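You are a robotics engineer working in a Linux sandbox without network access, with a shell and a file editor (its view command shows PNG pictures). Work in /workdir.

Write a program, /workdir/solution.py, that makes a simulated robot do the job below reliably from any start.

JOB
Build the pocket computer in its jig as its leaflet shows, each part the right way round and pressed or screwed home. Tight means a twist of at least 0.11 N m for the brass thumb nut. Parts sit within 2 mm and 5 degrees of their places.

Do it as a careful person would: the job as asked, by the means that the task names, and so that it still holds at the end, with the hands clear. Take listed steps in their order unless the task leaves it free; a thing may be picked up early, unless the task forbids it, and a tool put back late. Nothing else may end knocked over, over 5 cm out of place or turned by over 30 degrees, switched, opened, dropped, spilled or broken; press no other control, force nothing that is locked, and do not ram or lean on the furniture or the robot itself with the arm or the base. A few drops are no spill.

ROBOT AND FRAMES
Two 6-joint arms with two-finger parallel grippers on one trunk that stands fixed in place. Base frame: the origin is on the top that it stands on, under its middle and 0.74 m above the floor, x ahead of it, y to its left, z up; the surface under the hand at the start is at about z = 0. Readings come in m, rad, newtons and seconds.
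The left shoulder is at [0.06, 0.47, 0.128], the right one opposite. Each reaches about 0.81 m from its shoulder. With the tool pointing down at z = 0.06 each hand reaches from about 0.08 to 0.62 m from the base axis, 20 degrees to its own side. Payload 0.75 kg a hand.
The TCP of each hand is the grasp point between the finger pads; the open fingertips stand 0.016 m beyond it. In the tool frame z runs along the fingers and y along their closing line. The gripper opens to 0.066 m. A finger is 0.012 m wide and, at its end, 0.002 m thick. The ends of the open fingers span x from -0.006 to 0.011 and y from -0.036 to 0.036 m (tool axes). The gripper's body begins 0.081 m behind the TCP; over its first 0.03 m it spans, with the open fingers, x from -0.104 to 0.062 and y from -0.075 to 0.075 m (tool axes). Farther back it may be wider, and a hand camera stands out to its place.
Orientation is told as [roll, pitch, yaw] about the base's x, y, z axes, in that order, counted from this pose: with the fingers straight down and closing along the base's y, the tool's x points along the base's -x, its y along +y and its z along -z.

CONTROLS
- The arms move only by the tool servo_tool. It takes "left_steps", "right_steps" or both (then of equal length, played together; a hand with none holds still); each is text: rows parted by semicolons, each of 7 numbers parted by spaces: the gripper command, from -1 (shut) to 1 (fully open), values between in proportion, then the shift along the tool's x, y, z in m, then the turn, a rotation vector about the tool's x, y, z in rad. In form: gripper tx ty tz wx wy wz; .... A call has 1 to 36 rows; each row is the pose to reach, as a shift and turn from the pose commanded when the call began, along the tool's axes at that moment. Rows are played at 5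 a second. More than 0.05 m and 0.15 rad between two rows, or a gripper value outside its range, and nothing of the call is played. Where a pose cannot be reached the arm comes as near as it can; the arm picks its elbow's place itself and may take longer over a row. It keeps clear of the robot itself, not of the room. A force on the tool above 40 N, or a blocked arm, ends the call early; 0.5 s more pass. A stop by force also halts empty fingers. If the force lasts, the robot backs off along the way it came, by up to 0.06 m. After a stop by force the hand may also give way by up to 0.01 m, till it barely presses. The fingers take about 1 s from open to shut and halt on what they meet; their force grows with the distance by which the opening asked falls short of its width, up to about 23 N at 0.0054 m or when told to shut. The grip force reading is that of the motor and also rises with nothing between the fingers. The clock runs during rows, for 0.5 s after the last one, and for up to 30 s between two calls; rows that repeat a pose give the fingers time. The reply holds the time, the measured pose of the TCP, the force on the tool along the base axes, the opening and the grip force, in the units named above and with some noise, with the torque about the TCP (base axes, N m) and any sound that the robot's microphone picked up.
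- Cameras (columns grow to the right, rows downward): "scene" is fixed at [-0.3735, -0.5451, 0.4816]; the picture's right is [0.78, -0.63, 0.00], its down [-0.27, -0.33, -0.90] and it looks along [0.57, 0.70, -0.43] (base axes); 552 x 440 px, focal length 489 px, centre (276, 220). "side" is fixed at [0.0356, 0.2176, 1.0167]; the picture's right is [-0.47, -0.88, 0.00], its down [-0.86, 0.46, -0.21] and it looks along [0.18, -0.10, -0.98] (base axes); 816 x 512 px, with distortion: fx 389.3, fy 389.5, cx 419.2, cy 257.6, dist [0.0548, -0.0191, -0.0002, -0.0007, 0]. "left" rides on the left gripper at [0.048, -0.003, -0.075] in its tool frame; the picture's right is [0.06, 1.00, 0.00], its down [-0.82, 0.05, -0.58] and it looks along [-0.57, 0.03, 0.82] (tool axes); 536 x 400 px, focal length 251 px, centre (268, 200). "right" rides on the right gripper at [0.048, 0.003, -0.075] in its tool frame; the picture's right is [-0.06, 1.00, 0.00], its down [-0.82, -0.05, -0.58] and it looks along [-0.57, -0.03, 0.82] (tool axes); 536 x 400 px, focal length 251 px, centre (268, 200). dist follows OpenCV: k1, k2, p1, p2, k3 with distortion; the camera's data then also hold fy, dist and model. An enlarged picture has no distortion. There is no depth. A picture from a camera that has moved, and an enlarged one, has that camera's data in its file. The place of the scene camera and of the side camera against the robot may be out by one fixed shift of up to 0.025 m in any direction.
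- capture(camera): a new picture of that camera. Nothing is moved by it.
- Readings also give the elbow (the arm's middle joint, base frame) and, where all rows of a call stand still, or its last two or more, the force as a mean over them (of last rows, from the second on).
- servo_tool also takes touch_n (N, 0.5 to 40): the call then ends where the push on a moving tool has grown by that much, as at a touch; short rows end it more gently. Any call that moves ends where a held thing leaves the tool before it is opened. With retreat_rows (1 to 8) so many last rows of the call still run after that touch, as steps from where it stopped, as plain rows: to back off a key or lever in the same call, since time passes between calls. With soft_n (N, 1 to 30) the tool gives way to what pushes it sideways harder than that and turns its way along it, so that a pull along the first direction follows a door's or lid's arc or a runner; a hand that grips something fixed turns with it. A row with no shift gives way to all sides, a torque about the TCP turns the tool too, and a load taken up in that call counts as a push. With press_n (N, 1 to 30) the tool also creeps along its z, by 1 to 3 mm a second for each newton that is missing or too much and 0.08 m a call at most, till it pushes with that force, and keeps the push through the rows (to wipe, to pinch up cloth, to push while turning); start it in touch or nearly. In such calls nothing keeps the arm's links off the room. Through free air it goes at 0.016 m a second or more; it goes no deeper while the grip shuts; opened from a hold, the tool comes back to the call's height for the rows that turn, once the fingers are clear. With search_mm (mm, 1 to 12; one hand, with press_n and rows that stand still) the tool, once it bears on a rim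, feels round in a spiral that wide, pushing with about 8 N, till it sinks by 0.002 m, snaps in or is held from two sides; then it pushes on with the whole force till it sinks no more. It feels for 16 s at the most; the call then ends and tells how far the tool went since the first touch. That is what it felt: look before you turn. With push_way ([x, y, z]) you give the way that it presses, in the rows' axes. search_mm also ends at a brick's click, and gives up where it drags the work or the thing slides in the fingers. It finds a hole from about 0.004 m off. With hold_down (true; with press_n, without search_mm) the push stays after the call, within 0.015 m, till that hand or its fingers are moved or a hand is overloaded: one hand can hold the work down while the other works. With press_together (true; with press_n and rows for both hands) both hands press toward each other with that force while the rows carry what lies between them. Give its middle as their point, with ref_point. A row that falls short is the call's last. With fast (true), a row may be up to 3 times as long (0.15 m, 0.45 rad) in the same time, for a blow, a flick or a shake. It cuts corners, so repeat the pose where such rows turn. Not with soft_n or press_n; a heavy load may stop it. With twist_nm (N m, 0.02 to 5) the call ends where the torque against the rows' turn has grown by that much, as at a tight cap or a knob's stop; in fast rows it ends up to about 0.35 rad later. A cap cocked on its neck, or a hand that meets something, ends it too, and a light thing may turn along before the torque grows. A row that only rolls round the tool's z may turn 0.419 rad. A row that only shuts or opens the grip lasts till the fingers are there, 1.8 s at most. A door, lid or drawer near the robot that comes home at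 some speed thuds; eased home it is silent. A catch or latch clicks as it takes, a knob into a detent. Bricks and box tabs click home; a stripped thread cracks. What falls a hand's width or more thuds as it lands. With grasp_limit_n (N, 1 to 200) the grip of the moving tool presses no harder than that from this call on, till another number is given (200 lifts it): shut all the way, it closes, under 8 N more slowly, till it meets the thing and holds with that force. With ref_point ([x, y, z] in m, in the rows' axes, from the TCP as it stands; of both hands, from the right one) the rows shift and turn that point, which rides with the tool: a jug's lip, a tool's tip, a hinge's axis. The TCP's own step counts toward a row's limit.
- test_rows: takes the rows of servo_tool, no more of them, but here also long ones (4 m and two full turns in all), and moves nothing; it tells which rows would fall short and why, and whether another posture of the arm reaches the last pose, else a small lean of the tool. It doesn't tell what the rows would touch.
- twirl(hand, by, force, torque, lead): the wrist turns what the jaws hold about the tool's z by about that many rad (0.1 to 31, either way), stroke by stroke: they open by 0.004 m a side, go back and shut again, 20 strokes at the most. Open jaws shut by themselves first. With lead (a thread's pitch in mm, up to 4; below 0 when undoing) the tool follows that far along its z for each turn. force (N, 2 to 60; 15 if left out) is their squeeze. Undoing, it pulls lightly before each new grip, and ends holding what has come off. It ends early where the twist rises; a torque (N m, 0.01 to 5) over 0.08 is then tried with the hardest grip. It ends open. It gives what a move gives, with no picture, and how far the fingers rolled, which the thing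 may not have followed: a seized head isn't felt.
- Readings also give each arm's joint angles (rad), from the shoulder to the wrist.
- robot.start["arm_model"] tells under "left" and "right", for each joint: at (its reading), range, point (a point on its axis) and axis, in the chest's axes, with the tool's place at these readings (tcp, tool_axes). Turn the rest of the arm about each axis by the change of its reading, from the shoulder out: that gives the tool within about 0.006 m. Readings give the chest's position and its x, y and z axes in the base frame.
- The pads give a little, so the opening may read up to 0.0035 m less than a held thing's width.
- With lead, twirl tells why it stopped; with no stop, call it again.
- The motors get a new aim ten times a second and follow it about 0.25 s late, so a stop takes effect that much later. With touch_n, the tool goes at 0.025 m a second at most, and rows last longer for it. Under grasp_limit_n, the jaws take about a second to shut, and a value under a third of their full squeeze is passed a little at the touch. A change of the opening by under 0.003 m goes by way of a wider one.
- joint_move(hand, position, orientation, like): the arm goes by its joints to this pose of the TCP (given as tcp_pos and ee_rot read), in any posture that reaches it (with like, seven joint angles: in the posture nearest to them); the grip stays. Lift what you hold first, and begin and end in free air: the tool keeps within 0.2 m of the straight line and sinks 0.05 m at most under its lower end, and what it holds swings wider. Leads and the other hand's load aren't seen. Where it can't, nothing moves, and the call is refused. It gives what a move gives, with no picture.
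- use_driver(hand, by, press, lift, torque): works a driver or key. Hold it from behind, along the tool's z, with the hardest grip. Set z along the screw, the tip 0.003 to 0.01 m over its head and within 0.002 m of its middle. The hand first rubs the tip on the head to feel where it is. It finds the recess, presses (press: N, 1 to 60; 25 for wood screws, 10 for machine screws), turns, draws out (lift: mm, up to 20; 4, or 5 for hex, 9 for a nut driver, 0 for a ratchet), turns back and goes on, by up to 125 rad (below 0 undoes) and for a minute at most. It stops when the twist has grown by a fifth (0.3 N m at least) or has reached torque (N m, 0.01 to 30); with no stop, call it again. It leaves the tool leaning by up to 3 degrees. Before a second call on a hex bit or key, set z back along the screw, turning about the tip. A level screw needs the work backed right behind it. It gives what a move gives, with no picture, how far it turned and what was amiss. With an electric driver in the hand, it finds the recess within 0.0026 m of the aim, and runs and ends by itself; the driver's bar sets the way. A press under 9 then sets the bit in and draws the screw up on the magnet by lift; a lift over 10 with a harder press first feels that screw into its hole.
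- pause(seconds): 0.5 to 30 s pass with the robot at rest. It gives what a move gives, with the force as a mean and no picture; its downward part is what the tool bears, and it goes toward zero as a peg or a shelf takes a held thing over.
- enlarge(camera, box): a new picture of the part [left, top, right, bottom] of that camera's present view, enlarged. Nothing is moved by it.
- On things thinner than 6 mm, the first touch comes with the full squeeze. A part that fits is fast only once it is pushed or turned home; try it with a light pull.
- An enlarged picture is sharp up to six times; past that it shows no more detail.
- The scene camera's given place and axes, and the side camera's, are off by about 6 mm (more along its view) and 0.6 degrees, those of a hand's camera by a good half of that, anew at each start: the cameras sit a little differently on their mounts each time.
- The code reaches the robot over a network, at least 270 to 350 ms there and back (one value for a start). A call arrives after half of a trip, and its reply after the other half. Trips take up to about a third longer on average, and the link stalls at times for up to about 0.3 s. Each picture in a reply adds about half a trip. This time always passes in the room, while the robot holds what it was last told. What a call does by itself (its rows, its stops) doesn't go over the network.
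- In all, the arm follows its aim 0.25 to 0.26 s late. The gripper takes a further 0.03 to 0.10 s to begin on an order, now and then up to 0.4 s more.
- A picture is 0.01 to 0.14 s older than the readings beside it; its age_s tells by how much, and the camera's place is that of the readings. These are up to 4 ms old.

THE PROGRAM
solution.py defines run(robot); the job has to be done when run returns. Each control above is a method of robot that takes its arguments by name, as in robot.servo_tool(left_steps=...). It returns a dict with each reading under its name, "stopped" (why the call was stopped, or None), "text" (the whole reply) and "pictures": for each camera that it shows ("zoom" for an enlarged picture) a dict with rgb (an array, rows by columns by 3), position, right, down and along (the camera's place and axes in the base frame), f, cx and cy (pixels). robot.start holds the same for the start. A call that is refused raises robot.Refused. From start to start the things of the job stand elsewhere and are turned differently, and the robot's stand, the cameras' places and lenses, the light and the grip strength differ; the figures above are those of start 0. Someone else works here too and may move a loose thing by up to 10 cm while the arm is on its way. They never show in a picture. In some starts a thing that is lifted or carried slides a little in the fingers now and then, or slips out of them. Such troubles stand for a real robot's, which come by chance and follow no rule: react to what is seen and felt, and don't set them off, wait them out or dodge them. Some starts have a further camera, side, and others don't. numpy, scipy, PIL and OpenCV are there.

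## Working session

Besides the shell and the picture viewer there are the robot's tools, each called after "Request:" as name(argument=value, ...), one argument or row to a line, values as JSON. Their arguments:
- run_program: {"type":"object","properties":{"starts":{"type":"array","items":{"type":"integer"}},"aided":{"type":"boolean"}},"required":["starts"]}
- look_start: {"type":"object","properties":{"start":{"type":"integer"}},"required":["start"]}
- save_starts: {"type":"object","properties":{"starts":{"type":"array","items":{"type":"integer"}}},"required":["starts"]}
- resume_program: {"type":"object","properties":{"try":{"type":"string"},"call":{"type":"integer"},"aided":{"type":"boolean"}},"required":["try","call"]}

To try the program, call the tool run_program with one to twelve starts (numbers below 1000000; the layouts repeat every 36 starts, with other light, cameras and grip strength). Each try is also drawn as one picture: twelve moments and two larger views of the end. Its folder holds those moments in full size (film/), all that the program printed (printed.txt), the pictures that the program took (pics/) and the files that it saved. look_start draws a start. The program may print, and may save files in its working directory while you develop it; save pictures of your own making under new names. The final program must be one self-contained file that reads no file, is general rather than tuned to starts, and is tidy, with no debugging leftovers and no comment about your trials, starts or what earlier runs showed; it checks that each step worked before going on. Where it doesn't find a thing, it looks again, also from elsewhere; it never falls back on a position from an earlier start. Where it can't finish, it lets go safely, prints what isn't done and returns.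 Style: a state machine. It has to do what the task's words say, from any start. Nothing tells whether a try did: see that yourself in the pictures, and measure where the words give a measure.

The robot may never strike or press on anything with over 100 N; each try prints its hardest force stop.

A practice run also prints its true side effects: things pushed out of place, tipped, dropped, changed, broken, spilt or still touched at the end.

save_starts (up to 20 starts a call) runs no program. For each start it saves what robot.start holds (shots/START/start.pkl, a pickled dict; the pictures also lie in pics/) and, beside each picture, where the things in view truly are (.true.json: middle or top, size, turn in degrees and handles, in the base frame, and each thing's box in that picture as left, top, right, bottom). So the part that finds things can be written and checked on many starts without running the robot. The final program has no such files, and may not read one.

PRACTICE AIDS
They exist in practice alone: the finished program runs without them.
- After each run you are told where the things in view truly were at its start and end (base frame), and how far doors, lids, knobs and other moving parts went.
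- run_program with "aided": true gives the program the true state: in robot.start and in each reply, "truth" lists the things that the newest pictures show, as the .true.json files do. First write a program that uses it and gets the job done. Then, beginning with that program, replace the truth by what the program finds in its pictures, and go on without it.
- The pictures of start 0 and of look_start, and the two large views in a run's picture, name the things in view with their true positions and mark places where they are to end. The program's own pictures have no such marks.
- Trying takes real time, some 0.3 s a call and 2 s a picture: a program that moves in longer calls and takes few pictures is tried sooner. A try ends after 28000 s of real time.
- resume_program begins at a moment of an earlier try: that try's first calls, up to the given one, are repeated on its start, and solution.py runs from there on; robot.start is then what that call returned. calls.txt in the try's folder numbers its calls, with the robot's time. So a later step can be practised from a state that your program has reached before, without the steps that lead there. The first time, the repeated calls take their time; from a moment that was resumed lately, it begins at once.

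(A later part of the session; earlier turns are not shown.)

View /tmp/m.png

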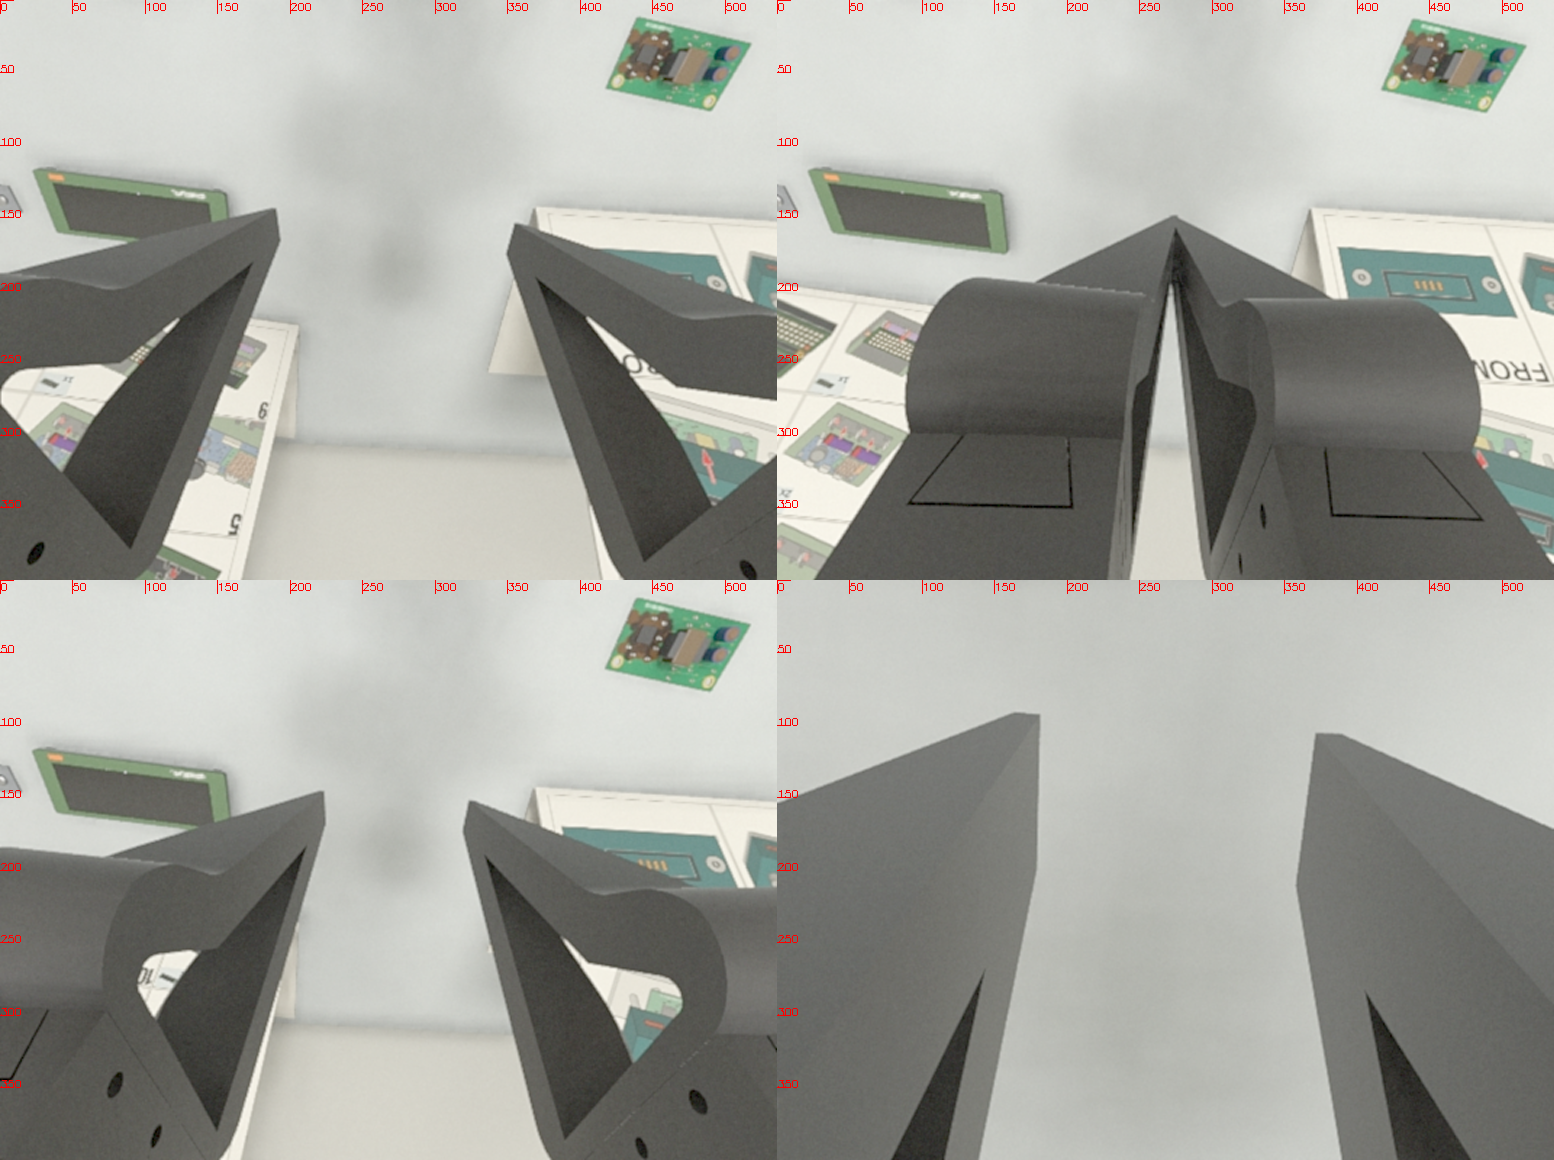

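```bash
cd /workdir && ls -la . dev runs && wc -l dev/*.py
```

```text
.:
total 44
drwxr-xr-x  7 agent agent 4096 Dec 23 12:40 .
drwxr-xr-x 22 root  root  4096 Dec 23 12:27 ..
drwxr-xr-x  3 agent agent 4096 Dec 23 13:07 dev
-rw-r--r--  1 agent agent  771 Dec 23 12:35 mont.py
drwxr-xr-x  2 agent agent 4096 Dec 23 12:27 pics
drwxr-xr-x  9 agent agent 4096 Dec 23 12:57 runs
drwxr-xr-x 38 agent agent 4096 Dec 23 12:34 shots
-rw-r--r--  1 agent agent 2715 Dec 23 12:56 solution.py
drwxr-xr-x  3 agent agent 4096 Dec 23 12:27 start0
-rw-r--r--  1 agent agent  642 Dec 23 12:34 tab.py

dev:
total 248
drwxr-xr-x 3 agent agent   4096 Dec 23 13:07 .
drwxr-xr-x 7 agent agent   4096 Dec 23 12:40 ..
drwxr-xr-x 2 agent agent   4096 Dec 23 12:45 __pycache__
-rw-r--r-- 1 agent agent    833 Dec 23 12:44 an1.py
-rw-r--r-- 1 agent agent   2145 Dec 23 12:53 ba.py
-rw-r--r-- 1 agent agent    801 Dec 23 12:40 base.py
-rw-r--r-- 1 agent agent    974 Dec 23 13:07 c1.py
-rw-r--r-- 1 agent agent   2414 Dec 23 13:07 c2.py
-rw-r--r-- 1 agent agent 143994 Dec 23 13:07 cal.pkl
-rw-r--r-- 1 agent agent   1722 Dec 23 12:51 geom.py
-rw-r--r-- 1 agent agent   1960 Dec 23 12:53 jigfit.pkl
-rw-r--r-- 1 agent agent   1046 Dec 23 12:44 kin.py
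-rw-r--r-- 1 agent agent    437 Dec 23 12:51 m1.py
-rw-r--r-- 1 agent agent    545 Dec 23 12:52 m2.py
-rw-r--r-- 1 agent agent   1893 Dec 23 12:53 m3.py
-rw-r--r-- 1 agent agent   1398 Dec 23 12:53 m4.py
-rw-r--r-- 1 agent agent    997 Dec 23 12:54 m5.py
-rw-r--r-- 1 agent agent    931 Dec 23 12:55 m6.py
-rw-r--r-- 1 agent agent   1525 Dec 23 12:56 models.py
-rw-r--r-- 1 agent agent   1204 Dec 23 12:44 plot.py
-rw-r--r-- 1 agent agent   2704 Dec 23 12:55 pm.py
-rw-r--r-- 1 agent agent   5172 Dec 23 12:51 solids.py
-rw-r--r-- 1 agent agent   2713 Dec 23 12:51 tools.py
-rw-r--r-- 1 agent agent   9356 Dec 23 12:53 vision.py

runs:
total 36
drwxr-xr-x 9 agent agent 4096 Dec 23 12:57 .
drwxr-xr-x 7 agent agent 4096 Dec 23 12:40 ..
drwxr-xr-x 4 agent agent 4096 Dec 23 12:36 003_start7
drwxr-xr-x 4 agent agent 4096 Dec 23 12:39 004_start7
drwxr-xr-x 4 agent agent 4096 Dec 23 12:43 005_start7
drwxr-xr-x 4 agent agent 4096 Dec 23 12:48 006_start7
drwxr-xr-x 4 agent agent 4096 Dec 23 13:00 007_start13
drwxr-xr-x 4 agent agent 4096 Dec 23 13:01 007_start26
drwxr-xr-x 4 agent agent 4096 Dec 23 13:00 007_start7
   18 dev/an1.py
   33 dev/ba.py
   19 dev/base.py
   19 dev/c1.py
   38 dev/c2.py
   68 dev/geom.py
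   25 dev/kin.py
   12 dev/m1.py
   13 dev/m2.py
   29 dev/m3.py
   15 dev/m4.py
   15 dev/m5.py
   19 dev/m6.py
   28 dev/models.py
   19 dev/plot.py
   36 dev/pm.py
  103 dev/solids.py
   49 dev/tools.py
  171 dev/vision.py
  729 total
```

```bash
cd /workdir/dev && cat geom.py solids.py vision.py models.py
```

```text
import math

import cv2
import numpy as np
from scipy.spatial.transform import Rotation

# ---------------------------------------------------------------------------- geometry

MM = 1e-3
DEG = math.pi / 180
UP = np.array([0.0, 0.0, 1.0])
TOOL_DOWN = np.diag([-1.0, 1.0, -1.0])
inv = np.linalg.inv
norm = np.linalg.norm


def turn(vector):
    return cv2.Rodrigues(np.asarray(vector, float))[0]


def turn_vector(rotation):
    return Rotation.from_matrix(rotation).as_rotvec()


def pose(rotation=None, position=(0, 0, 0)):
    result = np.eye(4)
    if rotation is not None:
        result[:3, :3] = rotation
    result[:3, 3] = position
    return result


def flat_pose(x, y, z=0.0, yaw=0.0):
    return pose(turn((0, 0, yaw)), (x, y, z))


def step_pose(step):
    """The pose for a shift and a rotation vector."""
    return pose(turn(step[3:]), step[:3])


def pose_step(transform):
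    return np.r_[transform[:3, 3], turn_vector(transform[:3, :3])]


def apply(transform, points):
    return np.asarray(points, float) @ transform[:3, :3].T + transform[:3, 3]


def yaw_of(transform):
    return math.atan2(transform[1, 0], transform[0, 0])


def wrap(angle):
    return (angle + math.pi) % (2 * math.pi) - math.pi


def adjoint(transform):
    """Carries a small step from the frame `transform` into the frame it is given in."""
    rotation, position = transform[:3, :3], transform[:3, 3]
    result = np.kron(np.eye(2), rotation)
    result[:3, 3:] = np.cross(position, rotation.T).T
    return result


def spread(shift_mm, turn_deg):
    """Covariance of a small step; each argument is one number or one for each axis."""
    return np.diag(np.r_[np.ones(3) * shift_mm * MM, np.ones(3) * turn_deg * DEG] ** 2)
from geom import *

# ---------------------------------------------------------------------------- solids

COLOURS = {
    "table": (180, 180, 180), "jig": (108, 107, 112), "black": (58, 56, 57), "glass": (30, 27, 27),
    "finger": (38, 37, 35), "green": (72, 100, 58), "pcb": (58, 122, 80), "blue": (48, 68, 128),
    "orange": (230, 115, 55), "red": (195, 50, 42), "purple": (115, 60, 160), "brass": (200, 150, 55),
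    "copper": (200, 115, 60), "metal": (175, 170, 165), "cream": (220, 208, 180), "grille": (88, 84, 86),
}


class Solid:
    """A convex prism or frustum, given in mm. Edges of a plain solid are not used for fitting."""

    def __init__(self, lower, upper, colour, plain=False):
        self.colour = np.array(COLOURS[colour], float)
        self.plain = plain
        lower, upper = np.array(lower, float) * MM, np.array(upper, float) * MM
        self.corners = np.vstack([lower, upper])
        lower_next, upper_next = np.roll(lower, -1, 0), np.roll(upper, -1, 0)
        sides = np.cross(upper_next - lower, upper - lower_next)
        caps = [np.cross(ring, np.roll(ring, -1, 0)).sum(0) for ring in (lower, upper)]
        normals, anchors = np.vstack([sides, caps]), np.vstack([lower, lower[0], upper[0]])
        normals /= norm(normals, axis=1, keepdims=True)
        normals *= np.sign(((anchors - self.corners.mean(0)) * normals).sum(1))[:, None]
        self.normals, self.offsets = normals, (normals * anchors).sum(1)
        count = len(lower)
        sides = normals[:count]
        self.edges = np.stack([
            np.vstack([lower, upper, lower]), np.vstack([lower_next, upper_next, upper]), np.vstack([sides] * 3),
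            np.vstack([np.tile(normals[-2], (count, 1)), np.tile(normals[-1], (count, 1)), np.roll(sides, 1, 0)]),
        ], 1)


def prism(outline, z0, z1, colour, plain=False):
    return Solid([(x, y, z0) for x, y in outline], [(x, y, z1) for x, y in outline], colour, plain)


def box(x, y, length, width, z0, z1, colour, radius=0.0, plain=False):
    angles = np.arange(4) * 30 * DEG if radius else [0.0]
    outline = [(x + sx * (length / 2 - radius) + radius * math.cos(a + k * 90 * DEG),
                y + sy * (width / 2 - radius) + radius * math.sin(a + k * 90 * DEG))
               for k, (sx, sy) in enumerate([(1, 1), (-1, 1), (-1, -1), (1, -1)]) for a in angles]
    return prism(outline, z0, z1, colour, plain)


def circle(diameter):
    angles = np.arange(32) * math.pi / 16
    return np.c_[np.cos(angles), np.sin(angles)] * diameter / 2


def disc(x, y, diameter, z0, z1, colour, plain=False):
    return prism(circle(diameter) + (x, y), z0, z1, colour, plain)


def rod(x0, x1, z, diameter, colour):
    return Solid(*[[(x, a, z + b) for a, b in circle(diameter)] for x in (x0, x1)], colour)


class Shape:
    """Solids that move together."""

    def __init__(self, solids):
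        self.solids = solids
        shown = [(index, solid) for index, solid in enumerate(solids) if not solid.plain]
        self.edges = np.concatenate([solid.edges for _, solid in shown])
        self.edge_owner = np.concatenate([[index] * len(solid.edges) for index, solid in shown])
        corners = np.vstack([solid.corners for solid in solids])
        self.low, self.high = corners.min(0), corners.max(0)
        self.middle = (self.low + self.high) / 2
        self.corners = np.array([(x, y, z) for x in (self.low[0], self.high[0])
                                 for y in (self.low[1], self.high[1]) for z in (self.low[2], self.high[2])])


def cast(bodies, rays):
    """First hit of rays (x, y, 1) from a camera on bodies [(shape, pose in the camera's frame)].

    Gives its depth, the index of the body, that of the solid, and the shaded colour."""
    depth, body_hit, solid_hit = np.full(len(rays), np.inf), np.full(len(rays), -1), np.full(len(rays), -1)
    colour = np.tile(np.array(COLOURS["table"], float), (len(rays), 1))
    for body, (shape, place) in enumerate(bodies):
        origin, directions = inv(place)[:3, 3], rays @ place[:3, :3]
        for index, solid in enumerate(shape.solids):
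            corners = apply(place, solid.corners)
            if corners[:, 2].max() < 0.005:
                continue
            near = np.arange(len(rays))
            if corners[:, 2].min() > 0.005:
                flat = corners[:, :2] / corners[:, 2:]
                (x0, y0), (x1, y1) = flat.min(0), flat.max(0)
                near = near[(rays[:, 0] > x0) & (rays[:, 0] < x1) & (rays[:, 1] > y0) & (rays[:, 1] < y1)]
                if not len(near):
                    continue
            slope = directions[near] @ solid.normals.T + 1e-12
            reach = (solid.offsets - solid.normals @ origin) / slope
            entries = np.where(slope < 0, reach, -np.inf)
            entry, face = entries.max(1), entries.argmax(1)
            hit = (entry < np.where(slope > 0, reach, np.inf).min(1)) & (entry > 0) & (entry < depth[near])
            near = near[hit]
            depth[near], body_hit[near], solid_hit[near] = entry[hit], body, index
            colour[near] = solid.colour * (0.62 + 0.38 * solid.normals[face[hit], 2:])
    return depth, body_hit, solid_hit, colour
from solids import *

# ---------------------------------------------------------------------------- pictures and model fitting

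OPPONENT = np.array([[0.333, 0.333, 0.333], [0.8, -0.8, 0.0], [0.4, 0.4, -0.8]], np.float32)


def sample(image, points):
    """Interpolated image values at points [..., (column, row)]."""
    grid = points.reshape(len(points), -1, 2).astype(np.float32)
    values = cv2.remap(image, grid[..., 0], grid[..., 1], cv2.INTER_LINEAR, borderMode=cv2.BORDER_REPLICATE)
    return values.reshape(*points.shape[:-1], -1)


def table_colour(rgb):
    """The colour of the bench top, which is the commonest light grey in a picture."""
    pixels = cv2.resize(rgb, None, fx=0.25, fy=0.25, interpolation=cv2.INTER_AREA).reshape(-1, 3).astype(float)
    grey = pixels[(np.ptp(pixels, axis=1) < 0.25 * pixels.max(1))
                  & (pixels.mean(1) > 0.7 * np.percentile(pixels.mean(1), 85))]
    return np.median(grey if len(grey) > 50 else pixels, 0)


class View:
    """A picture, balanced so that the bench top has a standard grey."""

    def __init__(self, picture, white):
        self.rgb = picture["rgb"].astype(np.float32) * (np.array(COLOURS["table"]) / white).astype(np.float32)
        self.image = self.rgb @ OPPONENT.T
        self.f, self.centre = picture["f"], np.array([picture["cx"], picture["cy"]]) - 0.5
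        self.size = np.array(self.rgb.shape[1::-1])

    def project(self, points):
        return points[..., :2] / np.maximum(points[..., 2:], 0.005) * self.f + self.centre

    def rays(self, pixels):
        return np.c_[(pixels - self.centre) / self.f, np.ones(len(pixels))]

    def shows(self, pixels, margin=3):
        return ((pixels > margin) & (pixels < self.size - 1 - margin)).all(-1)


class Outline:
    """Points on those edges of a shape that a view should show, each with its expected contrast."""

    def __init__(self, view, shape, place, others, spacing=4.0, most=900):
        self.view = view
        start, end, face_a, face_b = shape.edges.transpose(1, 0, 2)
        sight = inv(place)[:3, 3] - start
        front_a, front_b = (face_a * sight).sum(1) > 0, (face_b * sight).sum(1) > 0
        crease = (face_a * face_b).sum(1) < 0.8
        length = norm(view.project(apply(place, start)) - view.project(apply(place, end)), axis=1)
        length = np.minimum(length, 1500) * ((front_a != front_b) | (front_a & crease))
        total = np.r_[0, np.cumsum(length)]
        along = np.arange(spacing / 2, total[-1], spacing)
        edge = np.searchsorted(total, along, "right") - 1
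        points = start[edge] + (end - start)[edge] * ((along - total[edge]) / length[edge])[:, None]
        seen = apply(place, points)
        keep = np.flatnonzero(view.shows(view.project(seen)) & (seen[:, 2] > 0.02))
        keep = keep[np.unique(np.linspace(0, len(keep) - 1, min(len(keep), 2 * most)).astype(int))]
        edge, points, seen = edge[keep], points[keep], seen[keep]
        pixels = view.project(seen)
        tangent = view.project(apply(place, points + 0.01 * (end - start)[edge])) - pixels
        normals = tangent[:, ::-1] * (1, -1) / (norm(tangent, axis=1, keepdims=True) + 1e-12)
        rays = view.rays(np.vstack([pixels + k * normals for k in (-0.3, 0.3, -2.0, 2.0)]))
        depth, body, solid, colour = (a.reshape(4, len(points), *a.shape[1:])
                                      for a in cast([(shape, place)] + others, rays))
        own = ((body[:2] == 0) & (solid[:2] == shape.edge_owner[edge])).any(0)
        open_sight = (depth[:2] > seen[:, 2] - 1.2 * MM).all(0)
        contrast = (colour[1] - colour[0]) @ OPPONENT.T
        strength = norm(contrast, axis=1)
        uncrowded = (norm(colour[2:] - colour[:2], axis=2) < 0.35 * strength + 6).all(0)
        keep = own & open_sight & uncrowded & (strength > 12)
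        self.points, self.normals, self.edge = points[keep], normals[keep], edge[keep]
        self.contrast = contrast[keep] / strength[keep, None]
        self.strength = strength[keep]

    def jacobian(self, place):
        """Pixels that each point moves along its normal for a small step of the shape."""
        seen = apply(place, self.points)
        gradient = np.c_[self.normals, -(self.normals * seen[:, :2]).sum(1) / seen[:, 2]] * self.view.f / seen[:, 2:]
        gradient = gradient @ place[:3, :3]
        return np.c_[gradient, np.cross(self.points, gradient)]

    def responses(self, place, reach):
        """How well the picture shows each edge at every half pixel up to `reach` pixels off, from 0 to 1."""
        offsets = np.arange(-2 * reach - 2, 2 * reach + 3) / 2
        pixels = self.view.project(apply(place, self.points))[:, None] + self.normals[:, None] * offsets[:, None]
        tangent = (self.normals[:, ::-1] * (1, -1))[:, None]
        profile = sum(sample(self.view.image, pixels + k * tangent) for k in (-1, 0, 1)) / 3
        change = profile[:, 4:] + profile[:, 3:-1] - profile[:, 1:-3] - profile[:, :-4]
        size = norm(change, axis=2)
        match = np.maximum((change * self.contrast[:, None]).sum(2), 0) ** 2 / (size + 1e-6)
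        return match / (match + 8 + 0.25 * self.strength[:, None])

    def offsets(self, place, reach):
        """Offset to the likeliest edge for each point, in pixels, and the trust in it."""
        response = self.responses(place, reach + 1)
        left, middle, right = response[:, :-2], response[:, 1:-1], response[:, 2:]
        where = (np.arange(middle.shape[1]) - middle.shape[1] // 2) / 2
        peaks = middle * ((middle >= left) & (middle > right))
        best = np.arange(len(peaks)), (peaks * np.exp(-(where / reach) ** 2)).argmax(1)
        bend = np.minimum(left[best] - 2 * middle[best] + right[best], -1e-6)
        fine = np.clip((left[best] - right[best]) / (4 * bend), -0.25, 0.25)
        return where[best[1]] + fine, np.clip(peaks[best] * 2.5 - 0.4, 0, 1)


class Fit:
    """A fitted pose, its covariance, the share of the edges that were found there, and their number."""

    def __init__(self, place, covariance, support, count):
        self.place, self.covariance, self.support, self.count = place, covariance, support, count


def search(view, shape, place, covariance, others):
    """The pose within the given uncertainty at which the most edges show."""
    random = np.random.default_rng(0)
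    root = np.linalg.cholesky(covariance + 1e-14 * np.eye(6))
    best, width = np.zeros(6), 1.0
    for _ in range(4):
        current = place @ step_pose(root @ best)
        outline = Outline(view, shape, current, others, 3.0, 350)
        if len(outline.points) < 12:
            break
        jacobian = outline.jacobian(current) @ root
        scatter = np.sqrt((jacobian ** 2).sum(1).mean()) * width
        reach = int(min(3 * scatter + 3, 70))
        response = outline.responses(current, reach).astype(np.float32)
        rows = np.arange(len(response))
        seeds, local = np.zeros((1, 6)), width
        for _ in range(4):
            blur = max(scatter * local / width * 0.25, 0.5)
            smooth = cv2.dilate(response, np.ones((1, 2 * int(blur) + 1), np.uint8))
            smooth = cv2.GaussianBlur(smooth, (6 * int(blur + 1) * 2 + 1, 1), 2 * blur)
            trials = seeds[random.integers(len(seeds), size=1200)] + random.normal(size=(1200, 6)) * local
            trials[:len(seeds)] = seeds
            columns = np.clip(np.rint(2 * (trials @ jacobian.T + reach)).astype(int), 0, 4 * reach)
            scores = smooth[rows, columns].mean(1) - 0.002 * ((trials + best) ** 2).sum(1)
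            seeds, local = trials[np.argsort(-scores)[:20]], local * 0.45
        best, width = best + seeds[0], width * 0.55
        if scatter < 4:
            break
    return place @ step_pose(root @ best)


def refine(views, shape, start, prior, covariance, others):
    """Least-squares fit of a shape's edges in views taken from one place, held by a prior pose."""
    place, prior_weight = start, inv(covariance)
    normal, support, count = prior_weight, 0.0, 0
    for reach, tolerance in ((4, 2.0), (3, 1.0), (2, 0.6)):
        outlines = [o for o in (Outline(view, shape, place, others) for view in views) if len(o.points) > 3]
        if not outlines:
            break
        scales = [math.sqrt(o.view.f / views[0].f) for o in outlines]
        found = [o.offsets(place, math.ceil(reach * scale)) for o, scale in zip(outlines, scales)]
        offset = np.concatenate([f[0] / scale for f, scale in zip(found, scales)])
        trust = np.concatenate([f[1] for f in found])
        jacobian = np.vstack([o.jacobian(place) / scale for o, scale in zip(outlines, scales)])
        away, step = pose_step(inv(prior) @ place), np.zeros(6)
        for _ in range(8):
            miss = offset - jacobian @ step
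            weight = trust / (1 + (miss / tolerance) ** 2) ** 2
            normal = jacobian.T @ (jacobian * weight[:, None]) + prior_weight
            step = np.linalg.solve(normal, jacobian.T @ (weight * offset) - prior_weight @ away)
        place = place @ step_pose(step)
        support, count = float(np.mean((trust > 0.2) & (abs(miss) < 0.9))), len(miss)
    return Fit(place, inv(normal), support, count)


def fit(views, shape, prior, covariance, others=()):
    others = list(others)
    return refine(views, shape, search(views[0], shape, prior, covariance, others), prior, covariance, others)
from solids import *

# ---------------------------------------------------------------------------- the kit
# Shapes are in mm with z = 0 at their foot. Seen as on the leaflet, x points right and y away.

SIDES = (-1, 1)
QUADRANTS = ((1, 1), (-1, 1), (-1, -1), (1, -1))
STUDS = (-62, 48)


def jig_shape():
    """The jig with the back shell in it."""
    solids = [box(0, 0, 176, 154, 0, 5, "jig", 5), box(0, 0, 150, 128, 5, 8.9, "green", 2.5),
              box(0, -33, 116, 25, 8.9, 10.9, "black")]
    solids += [box(x, -33, 11.2, 14.4, 10.9, 11, "red") for x in (-8.5, 47.5)]
    for a in SIDES:
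        solids += [box(99 * a, 0, 22, 24, 0, 3.8, "jig"), disc(100 * a, 0, 8.6, 3.8, 6.4, "metal", plain=True),
                   disc(50 * a, 48, 8, 8.9, 12.9, "green"), disc(50 * a, 12, 8, 8.9, 12.9, "green"),
                   disc(50 * a, 48, 3.6, 12.9, 20, "jig", plain=True)]
    for a, b in QUADRANTS:
        solids += [box(78.6 * a, 59.6 * b, 6, 22, 5, 7.9, "jig"), box(67.6 * a, 67.6 * b, 16, 6, 5, 7.9, "jig")]
        solids += [box(x * a, -33 + 11.15 * b, 5.8, 2.8, 10.9, 20.3, "black") for x in (10, 46)]
    for x in (-56, 0, 56):
        solids += [box(x, -33, 5, 13, 10.9, 23, "black", plain=True), box(x, -33, 1.9, 12.3, 23, 26.1, "metal")]
    for x in STUDS:
        solids += [disc(x, 0, 6, 8.9, 25, "green", plain=True), disc(x, 0, 5.1, 25, 39, "metal"),
                   Solid([(x + a, b, 39) for a, b in circle(5.1)], [(x + a, b, 41) for a, b in circle(3.1)], "metal")]
    return Shape(solids)
```

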